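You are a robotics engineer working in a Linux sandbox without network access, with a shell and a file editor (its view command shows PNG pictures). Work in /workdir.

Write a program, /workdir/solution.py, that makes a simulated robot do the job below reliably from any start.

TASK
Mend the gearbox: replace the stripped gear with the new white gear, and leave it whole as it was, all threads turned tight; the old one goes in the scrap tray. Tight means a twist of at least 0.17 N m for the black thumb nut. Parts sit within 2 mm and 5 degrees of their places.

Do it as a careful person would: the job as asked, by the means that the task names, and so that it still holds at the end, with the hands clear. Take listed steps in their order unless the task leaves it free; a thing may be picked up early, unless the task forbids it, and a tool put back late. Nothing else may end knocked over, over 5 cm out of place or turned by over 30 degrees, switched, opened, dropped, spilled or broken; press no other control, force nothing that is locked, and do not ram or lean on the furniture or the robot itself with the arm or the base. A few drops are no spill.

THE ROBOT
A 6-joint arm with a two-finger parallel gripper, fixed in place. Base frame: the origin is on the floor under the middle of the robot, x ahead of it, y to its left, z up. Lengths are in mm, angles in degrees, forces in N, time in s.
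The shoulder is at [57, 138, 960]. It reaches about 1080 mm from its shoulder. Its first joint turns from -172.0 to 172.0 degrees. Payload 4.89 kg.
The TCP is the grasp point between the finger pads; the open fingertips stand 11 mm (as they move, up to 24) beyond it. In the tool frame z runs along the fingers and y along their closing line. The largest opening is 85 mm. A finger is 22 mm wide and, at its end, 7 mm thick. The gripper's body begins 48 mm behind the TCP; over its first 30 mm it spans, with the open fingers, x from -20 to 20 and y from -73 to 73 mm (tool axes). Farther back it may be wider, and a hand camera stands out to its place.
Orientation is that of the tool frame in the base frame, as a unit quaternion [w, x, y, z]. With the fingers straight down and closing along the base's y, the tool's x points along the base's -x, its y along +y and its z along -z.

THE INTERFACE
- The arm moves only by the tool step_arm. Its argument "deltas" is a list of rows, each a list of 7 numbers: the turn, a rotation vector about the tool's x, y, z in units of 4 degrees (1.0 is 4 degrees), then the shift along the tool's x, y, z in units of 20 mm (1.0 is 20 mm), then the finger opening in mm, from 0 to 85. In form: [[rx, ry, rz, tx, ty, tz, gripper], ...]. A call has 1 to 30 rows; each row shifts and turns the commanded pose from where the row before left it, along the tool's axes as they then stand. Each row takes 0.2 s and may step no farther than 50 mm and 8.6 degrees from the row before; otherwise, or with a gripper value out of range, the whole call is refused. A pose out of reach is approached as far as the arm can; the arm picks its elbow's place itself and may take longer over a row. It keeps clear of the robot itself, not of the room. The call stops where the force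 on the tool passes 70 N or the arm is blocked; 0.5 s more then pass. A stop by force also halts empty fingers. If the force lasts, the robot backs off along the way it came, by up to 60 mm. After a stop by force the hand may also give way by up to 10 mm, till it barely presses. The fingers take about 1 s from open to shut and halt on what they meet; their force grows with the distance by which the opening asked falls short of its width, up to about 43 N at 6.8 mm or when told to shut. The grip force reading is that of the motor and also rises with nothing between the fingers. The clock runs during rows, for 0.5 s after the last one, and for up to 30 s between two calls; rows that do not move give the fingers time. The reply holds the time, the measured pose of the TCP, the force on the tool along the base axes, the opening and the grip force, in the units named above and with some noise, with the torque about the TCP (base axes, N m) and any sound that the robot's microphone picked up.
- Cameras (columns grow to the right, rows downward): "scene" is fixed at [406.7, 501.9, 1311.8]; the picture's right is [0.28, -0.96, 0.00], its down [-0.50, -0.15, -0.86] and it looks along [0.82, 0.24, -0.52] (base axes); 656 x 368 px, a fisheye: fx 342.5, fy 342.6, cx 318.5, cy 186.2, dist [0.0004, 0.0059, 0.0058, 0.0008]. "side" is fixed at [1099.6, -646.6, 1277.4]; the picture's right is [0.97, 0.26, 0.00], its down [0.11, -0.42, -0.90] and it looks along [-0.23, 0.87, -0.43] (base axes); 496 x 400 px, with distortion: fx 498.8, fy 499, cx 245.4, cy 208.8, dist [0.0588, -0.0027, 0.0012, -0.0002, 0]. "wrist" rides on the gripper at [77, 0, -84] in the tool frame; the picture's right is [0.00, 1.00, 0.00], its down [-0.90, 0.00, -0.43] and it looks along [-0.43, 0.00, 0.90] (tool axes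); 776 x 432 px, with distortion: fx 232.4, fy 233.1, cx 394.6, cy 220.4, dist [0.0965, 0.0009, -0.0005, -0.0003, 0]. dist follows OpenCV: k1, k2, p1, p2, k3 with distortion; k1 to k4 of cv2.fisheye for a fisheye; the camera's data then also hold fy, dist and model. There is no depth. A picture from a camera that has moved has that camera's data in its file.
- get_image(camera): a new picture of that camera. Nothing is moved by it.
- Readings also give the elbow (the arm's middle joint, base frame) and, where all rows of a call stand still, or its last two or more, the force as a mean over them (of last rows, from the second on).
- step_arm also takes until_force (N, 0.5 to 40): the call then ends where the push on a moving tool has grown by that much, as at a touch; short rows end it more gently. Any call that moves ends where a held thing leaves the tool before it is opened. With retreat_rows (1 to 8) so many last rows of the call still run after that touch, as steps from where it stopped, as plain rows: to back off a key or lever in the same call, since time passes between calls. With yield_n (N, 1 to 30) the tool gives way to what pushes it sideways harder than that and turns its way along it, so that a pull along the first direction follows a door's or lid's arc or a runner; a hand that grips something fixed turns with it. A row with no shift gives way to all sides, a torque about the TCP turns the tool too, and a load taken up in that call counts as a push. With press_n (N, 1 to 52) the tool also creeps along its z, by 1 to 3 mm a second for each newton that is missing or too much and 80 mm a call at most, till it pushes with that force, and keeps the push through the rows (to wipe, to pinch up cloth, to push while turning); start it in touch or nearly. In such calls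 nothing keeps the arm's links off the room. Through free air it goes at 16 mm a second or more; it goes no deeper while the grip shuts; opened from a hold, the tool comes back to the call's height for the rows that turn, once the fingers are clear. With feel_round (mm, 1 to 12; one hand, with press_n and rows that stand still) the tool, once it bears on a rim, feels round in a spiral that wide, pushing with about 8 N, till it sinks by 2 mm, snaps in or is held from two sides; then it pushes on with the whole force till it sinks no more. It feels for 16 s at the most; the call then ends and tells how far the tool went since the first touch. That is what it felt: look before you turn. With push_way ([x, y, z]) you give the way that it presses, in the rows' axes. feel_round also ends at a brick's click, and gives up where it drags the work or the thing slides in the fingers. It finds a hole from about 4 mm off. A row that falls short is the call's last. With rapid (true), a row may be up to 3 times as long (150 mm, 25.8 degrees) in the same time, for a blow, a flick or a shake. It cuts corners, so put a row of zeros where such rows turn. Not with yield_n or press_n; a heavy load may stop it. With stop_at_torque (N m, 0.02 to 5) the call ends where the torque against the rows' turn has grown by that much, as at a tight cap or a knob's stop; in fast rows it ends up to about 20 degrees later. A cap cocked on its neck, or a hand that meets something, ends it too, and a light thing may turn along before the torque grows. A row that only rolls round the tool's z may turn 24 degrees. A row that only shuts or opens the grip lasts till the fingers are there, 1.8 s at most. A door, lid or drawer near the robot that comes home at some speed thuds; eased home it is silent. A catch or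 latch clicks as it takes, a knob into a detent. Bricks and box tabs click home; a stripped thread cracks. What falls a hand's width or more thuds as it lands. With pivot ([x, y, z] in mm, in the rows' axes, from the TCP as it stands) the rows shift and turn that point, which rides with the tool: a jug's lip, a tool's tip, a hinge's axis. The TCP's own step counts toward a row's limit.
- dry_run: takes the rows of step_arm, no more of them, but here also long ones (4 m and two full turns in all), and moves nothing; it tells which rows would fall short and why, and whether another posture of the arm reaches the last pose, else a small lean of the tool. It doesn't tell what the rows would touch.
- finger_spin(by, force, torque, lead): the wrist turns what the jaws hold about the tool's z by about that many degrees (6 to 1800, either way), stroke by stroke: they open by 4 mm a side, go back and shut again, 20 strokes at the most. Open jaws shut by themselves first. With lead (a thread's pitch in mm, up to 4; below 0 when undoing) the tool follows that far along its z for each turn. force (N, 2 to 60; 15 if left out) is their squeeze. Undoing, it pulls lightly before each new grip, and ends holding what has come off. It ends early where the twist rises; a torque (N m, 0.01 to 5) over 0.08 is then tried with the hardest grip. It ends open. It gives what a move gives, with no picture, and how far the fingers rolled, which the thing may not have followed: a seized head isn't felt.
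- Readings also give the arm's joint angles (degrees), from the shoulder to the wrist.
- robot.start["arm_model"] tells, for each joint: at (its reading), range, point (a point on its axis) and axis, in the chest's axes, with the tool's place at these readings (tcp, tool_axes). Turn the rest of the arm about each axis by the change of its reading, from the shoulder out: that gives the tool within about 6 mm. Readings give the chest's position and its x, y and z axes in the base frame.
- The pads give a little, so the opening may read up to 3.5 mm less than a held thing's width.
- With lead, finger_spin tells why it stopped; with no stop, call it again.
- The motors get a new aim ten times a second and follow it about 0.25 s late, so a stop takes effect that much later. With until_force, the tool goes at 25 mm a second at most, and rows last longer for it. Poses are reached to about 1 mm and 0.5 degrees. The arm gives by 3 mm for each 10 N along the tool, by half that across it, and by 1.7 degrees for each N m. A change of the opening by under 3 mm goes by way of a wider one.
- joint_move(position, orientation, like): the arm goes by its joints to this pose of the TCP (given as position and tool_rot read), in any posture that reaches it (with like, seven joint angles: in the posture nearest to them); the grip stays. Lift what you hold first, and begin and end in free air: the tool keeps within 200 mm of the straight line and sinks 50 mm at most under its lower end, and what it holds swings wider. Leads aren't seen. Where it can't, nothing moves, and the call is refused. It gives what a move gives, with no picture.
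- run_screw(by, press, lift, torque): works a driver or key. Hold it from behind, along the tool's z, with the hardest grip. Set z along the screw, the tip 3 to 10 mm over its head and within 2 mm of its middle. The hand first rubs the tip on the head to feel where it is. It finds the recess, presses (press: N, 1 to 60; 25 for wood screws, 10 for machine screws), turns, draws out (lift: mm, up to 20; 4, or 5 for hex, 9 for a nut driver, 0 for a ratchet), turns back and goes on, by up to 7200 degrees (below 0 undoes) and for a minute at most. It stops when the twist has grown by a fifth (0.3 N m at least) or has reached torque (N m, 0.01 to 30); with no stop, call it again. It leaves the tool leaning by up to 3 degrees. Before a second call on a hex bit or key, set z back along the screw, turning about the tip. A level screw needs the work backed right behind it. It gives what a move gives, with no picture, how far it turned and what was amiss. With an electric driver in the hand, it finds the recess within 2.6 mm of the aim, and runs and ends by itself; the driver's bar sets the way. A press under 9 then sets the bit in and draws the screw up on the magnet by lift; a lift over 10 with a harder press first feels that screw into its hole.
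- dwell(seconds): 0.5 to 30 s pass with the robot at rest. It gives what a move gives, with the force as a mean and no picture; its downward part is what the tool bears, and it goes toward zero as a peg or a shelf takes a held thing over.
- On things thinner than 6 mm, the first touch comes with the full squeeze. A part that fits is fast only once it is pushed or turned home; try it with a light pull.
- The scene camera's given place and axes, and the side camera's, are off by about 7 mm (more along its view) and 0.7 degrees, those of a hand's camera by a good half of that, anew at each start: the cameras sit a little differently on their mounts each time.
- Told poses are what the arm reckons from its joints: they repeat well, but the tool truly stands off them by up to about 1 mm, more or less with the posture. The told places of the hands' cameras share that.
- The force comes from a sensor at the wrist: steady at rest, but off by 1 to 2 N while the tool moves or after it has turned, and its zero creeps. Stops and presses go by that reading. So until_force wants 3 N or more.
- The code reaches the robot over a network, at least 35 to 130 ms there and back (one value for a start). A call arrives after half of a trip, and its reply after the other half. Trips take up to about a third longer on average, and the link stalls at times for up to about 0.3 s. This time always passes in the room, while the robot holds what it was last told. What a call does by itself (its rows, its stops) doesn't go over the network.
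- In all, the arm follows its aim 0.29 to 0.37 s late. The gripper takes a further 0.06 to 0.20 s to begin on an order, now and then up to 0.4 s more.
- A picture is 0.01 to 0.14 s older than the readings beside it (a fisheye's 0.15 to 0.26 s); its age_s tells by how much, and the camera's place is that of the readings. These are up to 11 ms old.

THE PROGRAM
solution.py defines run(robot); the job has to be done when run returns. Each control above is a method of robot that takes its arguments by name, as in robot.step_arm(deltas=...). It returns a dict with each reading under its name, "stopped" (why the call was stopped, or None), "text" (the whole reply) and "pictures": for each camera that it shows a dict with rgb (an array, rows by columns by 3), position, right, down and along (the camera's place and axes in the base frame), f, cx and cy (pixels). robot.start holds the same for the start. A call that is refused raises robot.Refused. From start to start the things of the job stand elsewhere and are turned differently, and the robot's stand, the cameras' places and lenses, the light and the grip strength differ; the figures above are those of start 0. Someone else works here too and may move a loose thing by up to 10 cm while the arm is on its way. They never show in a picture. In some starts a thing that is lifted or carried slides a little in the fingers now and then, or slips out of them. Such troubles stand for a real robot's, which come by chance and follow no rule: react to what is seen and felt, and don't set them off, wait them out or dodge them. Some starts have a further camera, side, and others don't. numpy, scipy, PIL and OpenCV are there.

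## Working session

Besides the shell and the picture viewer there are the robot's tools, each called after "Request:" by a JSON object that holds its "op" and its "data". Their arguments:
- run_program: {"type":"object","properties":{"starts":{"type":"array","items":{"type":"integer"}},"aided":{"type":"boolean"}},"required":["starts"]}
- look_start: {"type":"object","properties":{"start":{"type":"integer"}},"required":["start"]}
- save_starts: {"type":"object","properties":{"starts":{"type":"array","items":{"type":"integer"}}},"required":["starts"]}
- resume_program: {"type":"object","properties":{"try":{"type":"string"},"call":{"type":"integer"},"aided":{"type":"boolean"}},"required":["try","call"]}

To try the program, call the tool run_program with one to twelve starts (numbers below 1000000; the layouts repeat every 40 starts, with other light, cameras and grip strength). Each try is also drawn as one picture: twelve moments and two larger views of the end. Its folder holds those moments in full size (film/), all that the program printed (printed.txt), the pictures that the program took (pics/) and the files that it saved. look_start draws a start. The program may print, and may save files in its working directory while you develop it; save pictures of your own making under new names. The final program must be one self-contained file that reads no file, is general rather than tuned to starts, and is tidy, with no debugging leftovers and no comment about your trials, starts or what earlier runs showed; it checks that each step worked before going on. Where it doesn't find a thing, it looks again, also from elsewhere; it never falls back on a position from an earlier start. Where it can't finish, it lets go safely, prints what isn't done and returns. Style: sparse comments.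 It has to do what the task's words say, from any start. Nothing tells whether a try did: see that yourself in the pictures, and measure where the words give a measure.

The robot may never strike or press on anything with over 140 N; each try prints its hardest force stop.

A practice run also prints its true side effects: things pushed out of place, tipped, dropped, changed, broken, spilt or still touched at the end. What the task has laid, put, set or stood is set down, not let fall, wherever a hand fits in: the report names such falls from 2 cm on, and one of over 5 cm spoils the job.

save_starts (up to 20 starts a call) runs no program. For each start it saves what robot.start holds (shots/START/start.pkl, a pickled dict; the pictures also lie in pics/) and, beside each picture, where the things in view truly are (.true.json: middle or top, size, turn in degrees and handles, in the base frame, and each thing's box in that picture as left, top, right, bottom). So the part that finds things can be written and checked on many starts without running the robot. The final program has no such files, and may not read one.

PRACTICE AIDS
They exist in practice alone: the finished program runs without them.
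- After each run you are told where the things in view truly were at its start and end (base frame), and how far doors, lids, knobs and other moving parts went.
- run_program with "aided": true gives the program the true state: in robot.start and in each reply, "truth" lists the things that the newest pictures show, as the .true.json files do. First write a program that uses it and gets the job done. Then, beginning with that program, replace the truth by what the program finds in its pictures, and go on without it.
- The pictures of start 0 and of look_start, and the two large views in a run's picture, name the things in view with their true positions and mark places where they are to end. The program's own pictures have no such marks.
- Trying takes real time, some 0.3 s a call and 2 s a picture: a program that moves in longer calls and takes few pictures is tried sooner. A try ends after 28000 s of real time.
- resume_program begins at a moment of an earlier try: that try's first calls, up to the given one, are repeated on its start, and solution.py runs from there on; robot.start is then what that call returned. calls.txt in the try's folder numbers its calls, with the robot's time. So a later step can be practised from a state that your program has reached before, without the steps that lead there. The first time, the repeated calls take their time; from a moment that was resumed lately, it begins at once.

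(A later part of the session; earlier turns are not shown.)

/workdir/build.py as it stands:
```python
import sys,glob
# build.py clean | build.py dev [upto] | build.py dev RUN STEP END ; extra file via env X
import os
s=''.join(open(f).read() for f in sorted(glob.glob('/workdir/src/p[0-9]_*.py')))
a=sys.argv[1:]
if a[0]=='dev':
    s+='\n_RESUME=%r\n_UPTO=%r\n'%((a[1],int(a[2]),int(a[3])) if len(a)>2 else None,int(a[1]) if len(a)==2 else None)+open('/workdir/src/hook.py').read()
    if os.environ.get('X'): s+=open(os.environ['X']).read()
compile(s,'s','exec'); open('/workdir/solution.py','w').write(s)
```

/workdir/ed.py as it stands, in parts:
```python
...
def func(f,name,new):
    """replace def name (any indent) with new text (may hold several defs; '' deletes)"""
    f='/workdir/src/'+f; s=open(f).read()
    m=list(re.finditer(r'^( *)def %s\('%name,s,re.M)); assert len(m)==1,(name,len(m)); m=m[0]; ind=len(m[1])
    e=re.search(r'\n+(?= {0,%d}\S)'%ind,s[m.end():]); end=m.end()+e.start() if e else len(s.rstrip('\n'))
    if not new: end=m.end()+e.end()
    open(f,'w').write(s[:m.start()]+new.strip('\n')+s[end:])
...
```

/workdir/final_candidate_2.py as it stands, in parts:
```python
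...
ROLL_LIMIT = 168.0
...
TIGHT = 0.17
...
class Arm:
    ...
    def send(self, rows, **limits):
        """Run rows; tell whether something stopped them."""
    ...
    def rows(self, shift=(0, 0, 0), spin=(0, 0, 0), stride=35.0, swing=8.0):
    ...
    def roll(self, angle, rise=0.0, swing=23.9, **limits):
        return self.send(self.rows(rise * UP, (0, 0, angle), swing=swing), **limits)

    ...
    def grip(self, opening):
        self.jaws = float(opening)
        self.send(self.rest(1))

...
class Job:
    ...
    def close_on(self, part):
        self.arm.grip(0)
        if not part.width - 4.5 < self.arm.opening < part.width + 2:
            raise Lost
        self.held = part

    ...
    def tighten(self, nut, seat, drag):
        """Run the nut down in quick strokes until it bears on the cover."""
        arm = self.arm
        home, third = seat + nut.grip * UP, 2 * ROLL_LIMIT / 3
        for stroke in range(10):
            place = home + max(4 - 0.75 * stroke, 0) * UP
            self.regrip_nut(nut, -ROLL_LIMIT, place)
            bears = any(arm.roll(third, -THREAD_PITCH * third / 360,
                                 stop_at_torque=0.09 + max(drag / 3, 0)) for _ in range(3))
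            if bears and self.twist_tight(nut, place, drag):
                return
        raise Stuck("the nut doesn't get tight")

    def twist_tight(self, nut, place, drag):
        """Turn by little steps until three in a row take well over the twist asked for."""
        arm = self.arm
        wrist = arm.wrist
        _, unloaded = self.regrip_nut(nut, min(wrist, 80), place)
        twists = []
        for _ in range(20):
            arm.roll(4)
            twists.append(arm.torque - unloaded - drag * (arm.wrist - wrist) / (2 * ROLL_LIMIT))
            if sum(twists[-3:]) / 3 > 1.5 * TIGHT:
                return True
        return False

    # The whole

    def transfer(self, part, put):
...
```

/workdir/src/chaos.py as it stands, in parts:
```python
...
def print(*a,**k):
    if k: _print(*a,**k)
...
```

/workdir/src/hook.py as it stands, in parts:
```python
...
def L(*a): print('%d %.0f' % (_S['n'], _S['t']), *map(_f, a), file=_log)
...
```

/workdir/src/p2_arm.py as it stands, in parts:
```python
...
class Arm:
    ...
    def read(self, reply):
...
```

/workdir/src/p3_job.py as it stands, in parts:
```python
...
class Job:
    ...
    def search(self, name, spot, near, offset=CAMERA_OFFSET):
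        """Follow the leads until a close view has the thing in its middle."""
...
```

```bash
cd /workdir && cp final_candidate_2.py solution.py; awk '/STEP 11/{f=1} f' runs/049_start90012/log.txt | grep -E "\. (roll|regrip|grip|feel)|= (wind_back|twist|start_nut)|STEP" | sed -E 's/ +/ /g; s/\([0-9. ]* ([0-9.]+)\) q6/z\1 q/; s/ o .*(row|the tor).*/ STOP/; s/ o [0-9. ]*$//; s/^([0-9]+) [0-9]+ /\1 /; s/\.([0-9])0\b/.\1/g' | cut -c1-100 | head -125
```

```text
356 STEP 11
368 . grip 1 z776.6 q -82.7 F [-0.76, 0.0, 0.01] T [-0.02, -0.12, 0.03]
375 . roll 4 z886.0 q 167.8 F [-6.4, 7.0, 1.8] T [-1.3, -0.83, 0.35]
376 . feel 5 z886.0 q 167.6 F [-6.49, 6.89, 1.74] T [-1.26, -0.86, 0.36]
377 . roll 15 z885.5 q -167.7 F [0.4, -0.9, -0.1] T [0.16, 0.03, -0.02]
378 . feel 5 z885.4 q -167.6 F [0.41, -1.12, -0.28] T [0.2, 0.03, -0.03]
378 = wind_back -> [2.02 0.39]
387 . roll 15 z850.5 q 168.0 F [-11.7, 5.8, 5.2] T [-1.73, -0.86, 0.43]
388 . feel 5 z850.5 q 168.2 F [-11.75, 5.35, 5.14] T [-1.64, -0.91, 0.45]
389 . feel 5 z850.5 q 168.3 F [-8.69, 5.2, 2.8] T [-1.58, -0.86, 0.44]
390 . feel 5 z850.5 q 168.3 F [-8.06, 5.47, 0.73] T [-1.59, -0.89, 0.43]
391 . feel 5 z850.5 q 168.3 F [-7.35, 5.63, -1.24] T [-1.56, -0.88, 0.43]
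391 = start_nut right thumb nut [619.86 376.77 820. ] 2.02 -> True
392 . grip 1 z850.5 q 168.3 F [-6.75, 8.01, 2.03] T [-1.52, -0.86, 0.43]
393 . regrip_nut 16 z851.0 q -168.3 F [-0.5, 0.2, 0.1] T [-0.04, -0.07, 0.03]
394 . grip 1 z851.5 q -168.3 F [-0.17, -1.84, 0.49] T [-0.13, -0.03, 0.05]
395 . roll 5 z851.1 q -56.4 F [-1.8, -4.7, 0.3] T [-0.36, -0.19, 0.09]
396 . roll 5 z851.0 q 55.8 F [-2.7, 4.2, 1.2] T [-0.67, -0.38, 0.2]
397 . roll 5 z850.6 q 167.8 F [0.2, 3.2, 0.9] T [-0.52, -0.49, 0.16]
398 . grip 1 z850.7 q 167.8 F [-1.97, 2.62, 0.57] T [-0.4, -0.38, 0.13]
399 . regrip_nut 16 z850.6 q -168.1 F [4.0, -5.7, -1.9] T [1.01, 0.55, -0.25]
400 . grip 1 z850.8 q -168.0 F [4.39, -6.89, -0.92] T [0.92, 0.54, -0.28]
401 . roll 5 z850.5 q -56.3 F [-2.5, -2.5, 0.6] T [-0.25, -0.17, 0.11]
402 . roll 5 z850.3 q 55.8 F [-4.0, 0.4, 1.5] T [-0.92, -0.33, 0.2]
403 . roll 5 z850.1 q 168.0 F [-2.5, 1.6, 1.2] T [-0.57, -0.41, 0.12]
404 . grip 1 z850.1 q 168.0 F [-2.62, 2.78, 0.89] T [-0.49, -0.37, 0.11]
405 . regrip_nut 16 z850.2 q -168.3 F [4.3, -4.6, -1.0] T [0.88, 0.55, -0.23]
406 . grip 1 z850.3 q -168.3 F [4.49, -5.65, -0.7] T [0.88, 0.53, -0.26]
407 . roll 5 z850.1 q -56.0 F [-3.1, -1.4, 0.7] T [-0.34, -0.22, 0.07]
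408 . roll 5 z849.7 q 56.0 F [-3.9, 0.8, 0.8] T [-0.92, -0.28, 0.21]
409 . roll 5 z849.6 q 167.6 F [-2.3, 2.3, 0.7] T [-0.49, -0.36, 0.12]
410 . grip 1 z849.6 q 167.6 F [-2.5, 2.82, 0.91] T [-0.52, -0.35, 0.11]
411 . regrip_nut 16 z849.6 q -167.9 F [4.2, -4.6, -1.3] T [0.88, 0.56, -0.25]
412 . grip 1 z849.7 q -167.9 F [4.31, -5.17, -1.01] T [0.9, 0.6, -0.23]
413 . roll 5 z849.4 q -55.6 F [-2.9, -2.0, 0.4] T [-0.34, -0.25, 0.1]
414 . roll 5 z849.3 q 56.3 F [-4.5, 0.4, 0.6] T [-0.67, -0.4, 0.2]
415 . roll 5 z849.0 q 168.3 F [-1.7, 1.8, 1.0] T [-0.59, -0.45, 0.16]
416 . grip 1 z849.0 q 168.4 F [-2.17, 1.97, 0.91] T [-0.39, -0.31, 0.11]
417 . regrip_nut 16 z849.0 q -168.2 F [4.6, -5.4, -1.2] T [0.99, 0.6, -0.26]
418 . grip 1 z849.0 q -168.2 F [4.69, -6.17, -0.8] T [0.91, 0.6, -0.26]
419 . roll 5 z848.9 q -56.1 F [-3.1, -1.6, 0.5] T [-0.4, -0.37, 0.1]
420 . roll 5 z848.4 q 55.9 F [-3.2, 1.0, 1.0] T [-0.9, -0.31, 0.19]
421 . roll 5 z848.4 q 168.0 F [-2.4, 2.7, 0.4] T [-0.55, -0.37, 0.17]
422 . grip 1 z848.4 q 168.0 F [-2.35, 2.91, 0.37] T [-0.51, -0.35, 0.15]
423 . regrip_nut 16 z848.3 q -168.4 F [4.1, -5.4, -1.4] T [0.96, 0.49, -0.23]
424 . grip 1 z848.3 q -168.4 F [4.41, -6.79, -1.15] T [0.9, 0.47, -0.22]
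425 . roll 5 z848.1 q -56.3 F [-3.0, -0.8, 1.4] T [-0.33, -0.13, 0.1]
426 . roll 5 z848.0 q -0.4 F [-1.5, 1.2, 0.9] T [-0.29, -0.23, -0.12] STOP
427 . grip 1 z848.0 q -0.6 F [-1.68, 1.18, 0.28] T [-0.28, -0.22, 0.08]
428 . regrip_nut 2 z846.6 q -0.6 F [-1.6, 1.2, 0.4] T [-0.24, -0.21, 0.09]
429 . grip 1 z846.6 q -0.6 F [-1.79, 1.38, 0.4] T [-0.57, -0.31, 0.14]
430 . roll 1 z846.6 q 3.1 F [-2.7, 1.5, 0.7] T [-0.13, -0.31, 0.34]
431 . roll 1 z846.6 q 7.2 F [-1.5, 1.4, 1.0] T [-0.43, -0.21, 0.36]
432 . roll 1 z846.6 q 11.0 F [-1.9, 0.3, 0.8] T [-0.29, -0.23, 0.33]
433 . roll 1 z846.6 q 14.9 F [-2.7, 0.6, 0.9] T [-0.12, -0.26, 0.43]
433 = twist_tight right thumb nut [619.86 376.77 847.25] 0.39 -> True
434 . grip 1 z846.5 q 15.6 F [-2.53, 2.14, 0.4] T [-0.39, -0.3, 0.13]
437 STEP 12
448 . grip 1 z776.4 q 82.2 F [-0.49, -0.51, 0.49] T [0.05, -0.08, -0.02]
455 . roll 3 z885.5 q 168.1 F [-1.9, 1.9, 0.8] T [-0.34, -0.25, 0.08]
456 . feel 5 z885.4 q 168.5 F [-2.05, 1.76, 0.68] T [-0.34, -0.28, 0.09]
457 . roll 15 z885.7 q -167.8 F [4.1, -5.1, -1.1] T [0.95, 0.52, -0.29]
458 . feel 5 z885.9 q -168.3 F [4.48, -5.07, -1.53] T [1.01, 0.57, -0.29]
458 = wind_back -> [2.21 0.38]
467 . roll 15 z850.2 q 168.1 F [-7.1, 7.8, 1.1] T [-1.46, -1.09, 0.38]
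468 . feel 5 z850.1 q 168.4 F [-6.75, 7.25, 1.61] T [-1.38, -0.86, 0.41]
469 . feel 5 z850.1 q 168.4 F [-6.47, 7.22, 1.97] T [-1.36, -0.88, 0.4]
470 . feel 5 z850.1 q 168.4 F [-6.32, 7.23, -0.75] T [-1.36, -0.84, 0.4]
470 = start_nut left thumb nut [561.27 535.79 820. ] 2.21 -> True
471 . grip 1 z851.0 q 168.4 F [-6.62, 7.1, 0.87] T [-1.34, -0.92, 0.37]
472 . regrip_nut 16 z851.3 q -168.1 F [0.3, -0.5, -0.3] T [0.06, 0.06, -0.01]
473 . grip 1 z851.3 q -168.2 F [-0.49, 1.29, -0.07] T [0.16, 0.1, 0.0]
474 . roll 5 z851.1 q -56.3 F [-4.3, 2.7, 0.2] T [-0.35, -0.3, 0.11]
475 . roll 5 z850.8 q 55.7 F [-3.5, 2.6, 0.9] T [-0.45, -0.44, 0.18]
476 . roll 5 z850.2 q 168.1 F [-5.3, 3.6, 1.1] T [-0.57, -0.41, 0.18]
477 . grip 1 z850.6 q 168.1 F [-3.34, 3.59, 1.42] T [-0.63, -0.35, 0.15]
478 . regrip_nut 16 z850.8 q -168.2 F [3.5, -3.8, -1.6] T [0.7, 0.44, -0.24]
479 . grip 1 z850.8 q -168.1 F [3.38, -3.18, -0.99] T [0.75, 0.51, -0.23]
480 . roll 5 z850.6 q -56.5 F [-1.2, 1.0, 0.5] T [-0.22, -0.05, 0.06]
481 . roll 5 z850.3 q 55.9 F [-5.5, 3.7, 1.2] T [-0.72, -0.32, 0.21]
482 . roll 5 z850.4 q 167.7 F [-2.0, 6.4, 1.4] T [-0.45, -0.29, 0.15]
483 . grip 1 z850.5 q 167.5 F [-2.61, 3.63, 0.76] T [-0.53, -0.32, 0.15]
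484 . regrip_nut 16 z850.6 q -167.8 F [3.9, -4.2, -1.4] T [0.8, 0.52, -0.21]
485 . grip 1 z850.7 q -167.8 F [3.88, -4.47, -1.21] T [0.82, 0.53, -0.23]
486 . roll 5 z850.4 q -56.0 F [-2.5, 0.4, 0.5] T [-0.22, -0.46, 0.06]
487 . roll 5 z850.2 q 56.4 F [-5.8, 5.6, 0.7] T [-0.66, -0.35, 0.2]
488 . roll 5 z849.9 q 168.1 F [-3.8, 1.9, 0.4] T [-0.47, -0.42, 0.17]
489 . grip 1 z849.9 q 168.1 F [-2.54, 2.63, 0.61] T [-0.54, -0.32, 0.17]
490 . regrip_nut 16 z849.5 q -168.0 F [4.1, -4.5, -1.2] T [0.85, 0.52, -0.21]
491 . grip 1 z849.6 q -167.9 F [4.12, -4.06, -1.07] T [0.85, 0.61, -0.21]
492 . roll 5 z849.3 q -55.9 F [-2.4, 0.6, 0.2] T [-0.15, -0.1, 0.06]
493 . roll 5 z849.2 q 55.3 F [-3.2, 3.5, 1.0] T [-0.57, -0.39, 0.18] STOP
494 . grip 1 z849.1 q 55.2 F [-2.92, 3.59, 1.11] T [-0.68, -0.36, 0.2]
495 . regrip_nut 2 z849.2 q 55.2 F [-2.7, 3.2, 0.9] T [-0.6, -0.35, 0.2]
496 . grip 1 z848.4 q 55.2 F [-3.1, 3.6, 1.74] T [-0.67, -0.5, 0.2]
497 . roll 1 z848.3 q 59.1 F [-3.1, 4.0, 1.2] T [-0.68, -0.46, 0.23]
498 . roll 1 z848.3 q 63.4 F [-3.3, 3.5, 1.3] T [-0.63, -0.47, 0.22]
499 . roll 1 z848.3 q 67.3 F [-3.5, 4.4, 1.3] T [-0.77, -0.49, 0.26]
500 . roll 1 z848.3 q 71.2 F [-3.7, 4.4, 1.1] T [-0.79, -0.52, 0.26]
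501 . roll 1 z848.3 q 75.0 F [-3.9, 4.3, 1.1] T [-0.79, -0.55, 0.25]
502 . roll 1 z848.3 q 79.4 F [-4.3, 4.2, 1.0] T [-0.55, -0.68, 0.26]
503 . roll 1 z848.3 q 83.3 F [-3.7, 4.7, 1.4] T [-0.83, -0.52, 0.25]
504 . roll 1 z848.3 q 87.2 F [-3.9, 4.8, 0.4] T [-0.88, -0.56, 0.29]
505 . roll 1 z848.3 q 91.2 F [-3.9, 4.8, 1.3] T [-0.84, -0.6, 0.28]
506 . roll 1 z848.3 q 95.1 F [-5.3, 4.2, 2.3] T [-0.74, -0.68, 0.26]
507 . roll 1 z848.3 q 99.3 F [-4.0, 4.7, 1.4] T [-0.87, -0.54, 0.28]
508 . roll 1 z848.2 q 103.2 F [-5.4, 4.5, 1.9] T [-0.97, -0.81, 0.3]
509 . roll 1 z848.2 q 107.1 F [-5.4, 4.6, 1.1] T [-0.78, -0.73, 0.32]
510 . roll 1 z848.2 q 111.4 F [-6.0, 4.5, 2.1] T [-0.95, -0.9, 0.3]
511 . roll 1 z848.2 q 115.1 F [-4.6, 5.1, 1.4] T [-0.82, -0.76, 0.31]
512 . roll 1 z848.2 q 119.3 F [-5.7, 5.2, 1.9] T [-1.14, -0.82, 0.3]
513 . roll 1 z848.2 q 123.2 F [-4.8, 5.5, 2.1] T [-1.0, -0.64, 0.33]
514 . roll 1 z848.2 q 127.2 F [-5.1, 5.1, 1.8] T [-1.09, -0.88, 0.32]
515 . roll 1 z848.2 q 131.3 F [-5.3, 5.9, 1.5] T [-1.07, -0.72, 0.33]
516 . roll 1 z848.2 q 135.3 F [-4.8, 6.1, 1.2] T [-1.14, -0.65, 0.33]
516 = twist_tight left thumb nut [561.27 535.79 848.75] 0.38 -> False
517 . grip 1 z848.2 q 135.3 F [-4.96, 6.3, 1.27] T [-1.16, -0.64, 0.31]
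518 . regrip_nut 14 z848.4 q -168.1 F [0.8, -0.6, -0.2] T [0.14, 0.1, -0.05]
519 . grip 1 z847.4 q -168.0 F [1.15, -0.36, -0.31] T [0.11, 0.19, -0.03]
520 . roll 5 z847.0 q -56.3 F [-1.1, -0.1, 0.6] T [-0.03, -0.22, 0.06]
521 . roll 5 z847.3 q 55.8 F [-3.2, 3.1, -0.9] T [-0.61, -0.4, 0.14]
522 . roll 5 z847.4 q 167.9 F [-2.4, 2.0, 0.6] T [-0.53, -0.62, 0.18]
523 . grip 1 z847.4 q 167.9 F [-2.67, 2.52, -0.41] T [-0.49, -0.31, 0.16]
524 . regrip_nut 16 z847.1 q -168.1 F [4.7, -4.2, -0.6] T [0.78, 0.64, -0.2]
525 . grip 1 z847.3 q -168.0 F [4.64, -4.24, -0.78] T [0.88, 0.72, -0.2]
```

```bash
cd /workdir && cat rel.py; cat > rel2.py <<'E'
import sys,glob,re,numpy as np
R=[]
for pat in sys.argv[1:]:
  for d in sorted(glob.glob('/workdir/runs/%s_start*'%pat)):
    try: L=open(d+'/log.txt').read().split('\n')
    except: continue
    T=lambda l: float(re.search(r'T \[[^\]]*, ([-\d.]+)\]',l)[1])
    for i,l in enumerate(L):
        if '= twist_tight' in l:
            ro=[T(x) for x in L[max(i-5,0):i] if '. roll 1' in x][-3:]
            op=T([x for x in L[i-1:i+4] if '. grip' in x][0])
            R.append((l.endswith('True'),np.mean(ro)-op,max(ro)-op,float(l.split()[-3]),d[14:]))
for ok in (True,False):
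    a=np.array([r[1:4] for r in R if r[0]==ok])
    if len(a): print(ok,len(a),'\n',np.percentile(a,[0,2,10,50,90,100],axis=0).round(3).T)
print(sorted([(round(r[2],2),r[4]) for r in R if r[0]])[:6]); print([(round(r[2],2),r[4]) for r in R if not r[0]])
E
python rel2.py 035 036 037 038 039 049
```

```text
import sys,re,glob,numpy as np
R=[]
for run in sys.argv[1:]:
  for f in sorted(glob.glob(f'runs/{run}_*/log.txt')):
    L=open(f).read().split('\n'); T=lambda l: float(re.search(r' T \[.*?, .*?, (.*?)\]',l)[1])
    for i,l in enumerate(L):
        if '= twist_tight' in l and 'True' in l:
            before=[T(x) for x in L[i-3:i]]; after=next(T(x) for x in L[i:] if ' . grip' in x)
            R.append((round(max(before)-after,2),round(before[-1]-after,2),f.split('/')[1]))
R.sort(); print(len(R),R[:6],R[-2:],np.median([r[0] for r in R]))
True 97 
 [[ 0.227  0.233  0.247  0.277  0.31   0.377]
 [ 0.27   0.27   0.286  0.33   0.37   0.44 ]
 [-0.37  -0.276 -0.174  0.02   0.272  0.52 ]]
False 9 
 [[-0.003 -0.002  0.002  0.013  0.027  0.027]
 [ 0.01   0.01   0.01   0.02   0.032  0.04 ]
 [ 0.26   0.266  0.292  0.49   0.52   0.52 ]]
[(0.27, '035_start62'), (0.27, '037_start75'), (0.27, '039_start100'), (0.27, '039_start99'), (0.28, '035_start64'), (0.28, '035_start69')]
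[(0.02, '035_start61'), (0.03, '035_start61'), (0.02, '035_start69'), (0.02, '039_start105'), (0.04, '039_start105'), (0.03, '039_start105'), (0.01, '039_start105'), (0.01, '039_start106'), (0.02, '049_start90012')]
```

```bash
cd /workdir && python - <<'E'
import sys; sys.path.insert(0,'/workdir'); from ed import *
func(J,'regrip_nut','''
    def release_nut(self, nut):
        """Open the jaws; give the force and twist that are then read."""
        self.held = None
        self.arm.grip(nut.width + 9)
        return self.arm.force[2], self.arm.torque

    def regrip_nut(self, nut, wrist, place):
        arm = self.arm
        unloaded = self.release_nut(nut)
        arm.send(arm.rows(spin=(0, 0, wrist - arm.wrist), swing=23.9) + arm.rows(place - arm.aim))
        self.close_on(nut)
        return unloaded
''')
func(J,'twist_tight','''
    def twist_tight(self, nut, place, drag):
        """Turn by little steps to a high twist; only what goes as the jaws open is the nut's."""
        arm = self.arm
        wrist = arm.wrist
        _, unloaded = self.regrip_nut(nut, min(wrist, 80), place)
        twists = [unloaded] * 3
        for _ in range(20):
            zero = unloaded + drag * (arm.wrist - wrist) / (2 * ROLL_LIMIT)
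            arm.roll(4)
            twists = twists[1:] + [arm.torque]
            if np.mean(twists) - zero > 1.5 * TIGHT:
                break
        return np.mean(twists) - self.release_nut(nut)[1] > 1.2 * TIGHT
''')
rep(J,'for stroke in range(10):','for stroke in range(16):')
E
python build.py dev
```

```text
(no output)
```

Request:
{"op": "run_program", "data": {"starts": [105,61,90012], "aided": true}}

```text
start 105: the program ran to its end; ended at 1012 s after 620 calls; force stops 0; side effects: none; picture: runs/050_start105/film.png
truly, at the start (base frame, mm): gearbox frame middle [661.0, 483.0, 788.0], turned -75.0 degrees; gearbox cover middle [661.0, 483.0, 824.0], turned -75.0 degrees; white gear middle [509.0, 605.0, 768.0], turned -6.0 degrees; blue gear middle [664.0, 472.0, 805.0], turned -75.0 degrees; green gear middle [673.0, 439.0, 809.0], turned -75.0 degrees; black thumb nut middle [639.0, 565.0, 826.0], turned -75.0 degrees; black thumb nut middle [683.0, 401.0, 826.0], turned -75.0 degrees; stripped gear middle [657.0, 506.0, 801.0], turned -75.0 degrees; tray scrap top [770.0, 321.0, 754.0], turned -38.0 degrees
truly, at the end (base frame, mm): gearbox frame middle [660.0, 483.0, 788.0], turned -75.0 degrees; gearbox cover middle [660.0, 483.0, 824.0], turned -75.0 degrees; white gear middle [654.0, 505.0, 801.0], turned -75.0 degrees; blue gear middle [663.0, 472.0, 805.0], turned -75.0 degrees; green gear middle [672.0, 439.0, 809.0], turned -46.0 degrees; black thumb nut middle [638.0, 565.0, 826.0], turned 85.0 degrees; black thumb nut middle [682.0, 401.0, 826.0], turned 76.0 degrees; stripped gear middle [767.0, 320.0, 768.0], turned 75.0 degrees; tray scrap top [770.0, 321.0, 754.0], turned -38.0 degrees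; white queen middle [804.0, 604.0, 772.0], turned -33.0 degrees; white king middle [816.0, 593.0, 773.0], turned -45.0 degrees; white bishop middle [794.0, 615.0, 771.0], turned -16.0 degrees; white knight middle [783.0, 625.0, 770.0], turned 59.0 degrees; white bishop middle [827.0, 582.0, 771.0], turned -19.0 degrees; white rook middle [772.0, 636.0, 770.0], turned -16.0 degrees; white knight middle [838.0, 571.0, 770.0], turned 49.0 degrees
truly, parts that move: carton lid turns from 0 (shut) to 150 (open) degrees: -0 at the start, -0 to -0 on the way, -0 at the end; clock start and pause key slides from 0 (shut) to 2 (open) mm: -0 at the start, -0 to -0 on the way, -0 at the end; clock lever turns from -4 (shut) to 4 (open) degrees: 3.5 at the start, 3.5 to 3.5 on the way, 3.5 at the end
end 620 1011.5

start 61: the program ran to its end; ended at 910 s after 532 calls; force stops 0; side effects: none; picture: runs/050_start61/film.png
truly, at the start (base frame, mm): gearbox frame middle [694.0, 602.0, 788.0], turned -61.0 degrees; gearbox cover middle [694.0, 602.0, 824.0], turned -61.0 degrees; white gear middle [503.0, 806.0, 768.0], turned -179.0 degrees; blue gear middle [699.0, 592.0, 805.0], turned -61.0 degrees; green gear middle [716.0, 562.0, 809.0], turned -61.0 degrees; black thumb nut middle [652.0, 676.0, 826.0], turned -61.0 degrees; black thumb nut middle [735.0, 528.0, 826.0], turned -61.0 degrees; stripped gear middle [684.0, 623.0, 801.0], turned -61.0 degrees; tray scrap top [798.0, 400.0, 754.0], turned -73.0 degrees
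truly, at the end (base frame, mm): gearbox frame middle [694.0, 602.0, 788.0], turned -60.0 degrees; gearbox cover middle [694.0, 602.0, 824.0], turned -61.0 degrees; white gear middle [682.0, 622.0, 801.0], turned -105.0 degrees; blue gear middle [699.0, 592.0, 805.0], turned -56.0 degrees; green gear middle [716.0, 562.0, 809.0], turned 12.0 degrees; black thumb nut middle [652.0, 676.0, 826.0], turned 95.0 degrees; black thumb nut middle [736.0, 528.0, 826.0], turned 113.0 degrees; stripped gear middle [796.0, 400.0, 768.0], turned 89.0 degrees; tray scrap top [798.0, 400.0, 754.0], turned -73.0 degrees; white knight middle [818.0, 731.0, 770.0], turned 59.0 degrees; white queen middle [840.0, 710.0, 772.0], turned -33.0 degrees; white bishop middle [829.0, 721.0, 771.0], turned -16.0 degrees; white rook middle [808.0, 742.0, 770.0], turned -16.0 degrees; white king middle [851.0, 699.0, 773.0], turned -45.0 degrees; white bishop middle [862.0, 688.0, 771.0], turned -19.0 degrees; white knight middle [873.0, 677.0, 770.0], turned 49.0 degrees
truly, parts that move: clock lever turns from -4 (shut) to 4 (open) degrees: 3.5 at the start, 3.5 to 3.5 on the way, 3.5 at the end; carton lid turns from 0 (shut) to 150 (open) degrees: -0 at the start, -0 to -0 on the way, -0 at the end
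227 Askew @pick_up:1187 (white gear)
end 532 910.4

start 90012: the program ran to its end; ended at 963 s after 565 calls; force stops 0; side effects: none; picture: runs/050_start90012/film.png
truly, at the start (base frame, mm): gearbox frame middle [591.0, 456.0, 788.0], turned -70.0 degrees; gearbox cover middle [591.0, 456.0, 824.0], turned -70.0 degrees; white gear middle [485.0, 607.0, 768.0], turned 125.0 degrees; blue gear middle [595.0, 446.0, 805.0], turned -70.0 degrees; green gear middle [607.0, 413.0, 809.0], turned -70.0 degrees; black thumb nut middle [562.0, 536.0, 826.0], turned -70.0 degrees; black thumb nut middle [621.0, 376.0, 826.0], turned -70.0 degrees; stripped gear middle [585.0, 479.0, 801.0], turned -70.0 degrees; tray scrap top [738.0, 270.0, 754.0], turned 48.0 degrees; spares tray middle [443.0, 624.0, 754.0], turned -54.0 degrees
truly, at the end (base frame, mm): gearbox frame middle [591.0, 455.0, 788.0], turned -70.0 degrees; gearbox cover middle [591.0, 455.0, 824.0], turned -70.0 degrees; white gear middle [583.0, 477.0, 801.0], turned -25.0 degrees; blue gear middle [595.0, 445.0, 805.0], turned 106.0 degrees; green gear middle [607.0, 413.0, 809.0], turned -52.0 degrees; black thumb nut middle [562.0, 535.0, 826.0], turned 42.0 degrees; black thumb nut middle [620.0, 376.0, 826.0], turned -104.0 degrees; stripped gear middle [739.0, 270.0, 768.0], turned 0.0 degrees; tray scrap top [738.0, 270.0, 754.0], turned 48.0 degrees; white knight middle [747.0, 589.0, 770.0], turned 59.0 degrees; white rook middle [737.0, 601.0, 770.0], turned -16.0 degrees; white bishop middle [759.0, 579.0, 771.0], turned -16.0 degrees; white queen middle [769.0, 569.0, 772.0], turned -33.0 degrees; white king middle [780.0, 557.0, 773.0], turned -45.0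 degrees; white bishop middle [791.0, 546.0, 771.0], turned -19.0 degrees; white knight middle [802.0, 535.0, 770.0], turned 49.0 degrees
truly, parts that move: carton lid turns from 0 (shut) to 150 (open) degrees: -0 at the start, -0 to -0 on the way, -0 at the end; clock start and pause key slides from 0 (shut) to 2 (open) mm: -0 at the start, -0 to -0 on the way, -0 at the end; clock lever turns from -4 (shut) to 4 (open) degrees: 3.5 at the start, 3.5 to 3.5 on the way, 3.5 at the end
end 565 963.0
```

```bash
cd /workdir && python rel2.py 050; for s in 105 61 90012; do awk '/> tighten/{n=0} /\. regrip_nut 1[0-9]|\. regrip_nut [6-9] /{n++} /= twist_tight/{printf "%s@%d ", $NF, n} END{print ""}' runs/050_start$s/log.txt; done; grep -B32 -m1 "= twist_tight.*False" runs/050_start105/log.txt | grep -E "\. (roll 5|regrip|grip)" | sed -E 's/ +/ /g; s/\([0-9. ]* ([0-9.]+)\) q6/z\1 q/; s/ o .*(row|the tor).*/ STOP/; s/ o [0-9. ]*$//' | cut -c1-100; python build.py clean; awk 'length>100' solution.py; cp solution.py final_candidate_3.py
```

```text
True 6 
 [[0.24  0.241 0.245 0.253 0.285 0.3  ]
 [0.3   0.3   0.3   0.325 0.36  0.37 ]
 [0.38  0.381 0.385 0.485 0.515 0.53 ]]
False 7 
 [[0.01  0.01  0.01  0.017 0.028 0.03 ]
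 [0.01  0.011 0.016 0.03  0.034 0.04 ]
 [0.38  0.381 0.386 0.5   0.53  0.53 ]]
[(0.3, '050_start105'), (0.3, '050_start61'), (0.32, '050_start90012'), (0.33, '050_start105'), (0.35, '050_start90012'), (0.37, '050_start61')]
[(0.03, '050_start105'), (0.02, '050_start105'), (0.01, '050_start105'), (0.02, '050_start105'), (0.04, '050_start105'), (0.03, '050_start90012'), (0.03, '050_start90012')]
False@2 False@3 False@4 True@6 False@2 False@5 True@6 
True@6 True@6 
False@5 True@6 False@4 True@6 
367 670 . grip 1 z850.10 q 167.80 F [2.84, 0.11, 0.82] T [-0.08, 0.36, 0.18]
368 674 . regrip_nut 16 z850.30 q -168.00 F [-4.6, -0.4, -0.2] T [0.17, -0.58, -0.35]
369 675 . grip 1 z850.30 q -167.90 F [-4.6, -0.75, -0.05] T [0.16, -0.58, -0.35]
370 677 . roll 5 z850.10 q -56.00 F [0.7, -0.4, 0.4] T [-0.01, 0.11, 0.13]
371 679 . roll 5 z849.80 q 56.10 F [4.3, 1.3, 0.0] T [-0.22, 0.53, 0.25] STOP
372 680 . grip 1 z849.80 q 56.10 F [4.2, 0.97, -0.07] T [-0.21, 0.52, 0.26]
373 682 . regrip_nut 2 z849.80 q 56.10 F [4.1, 0.7, 0.1] T [-0.2, 0.54, 0.26]
374 683 . grip 1 z850.90 q 56.10 F [3.94, 0.73, 0.59] T [-0.16, 0.51, 0.25]
395 704 . grip 1 z850.70 q 135.90 F [5.71, 0.59, 0.07] T [-0.21, 0.72, 0.37]
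```

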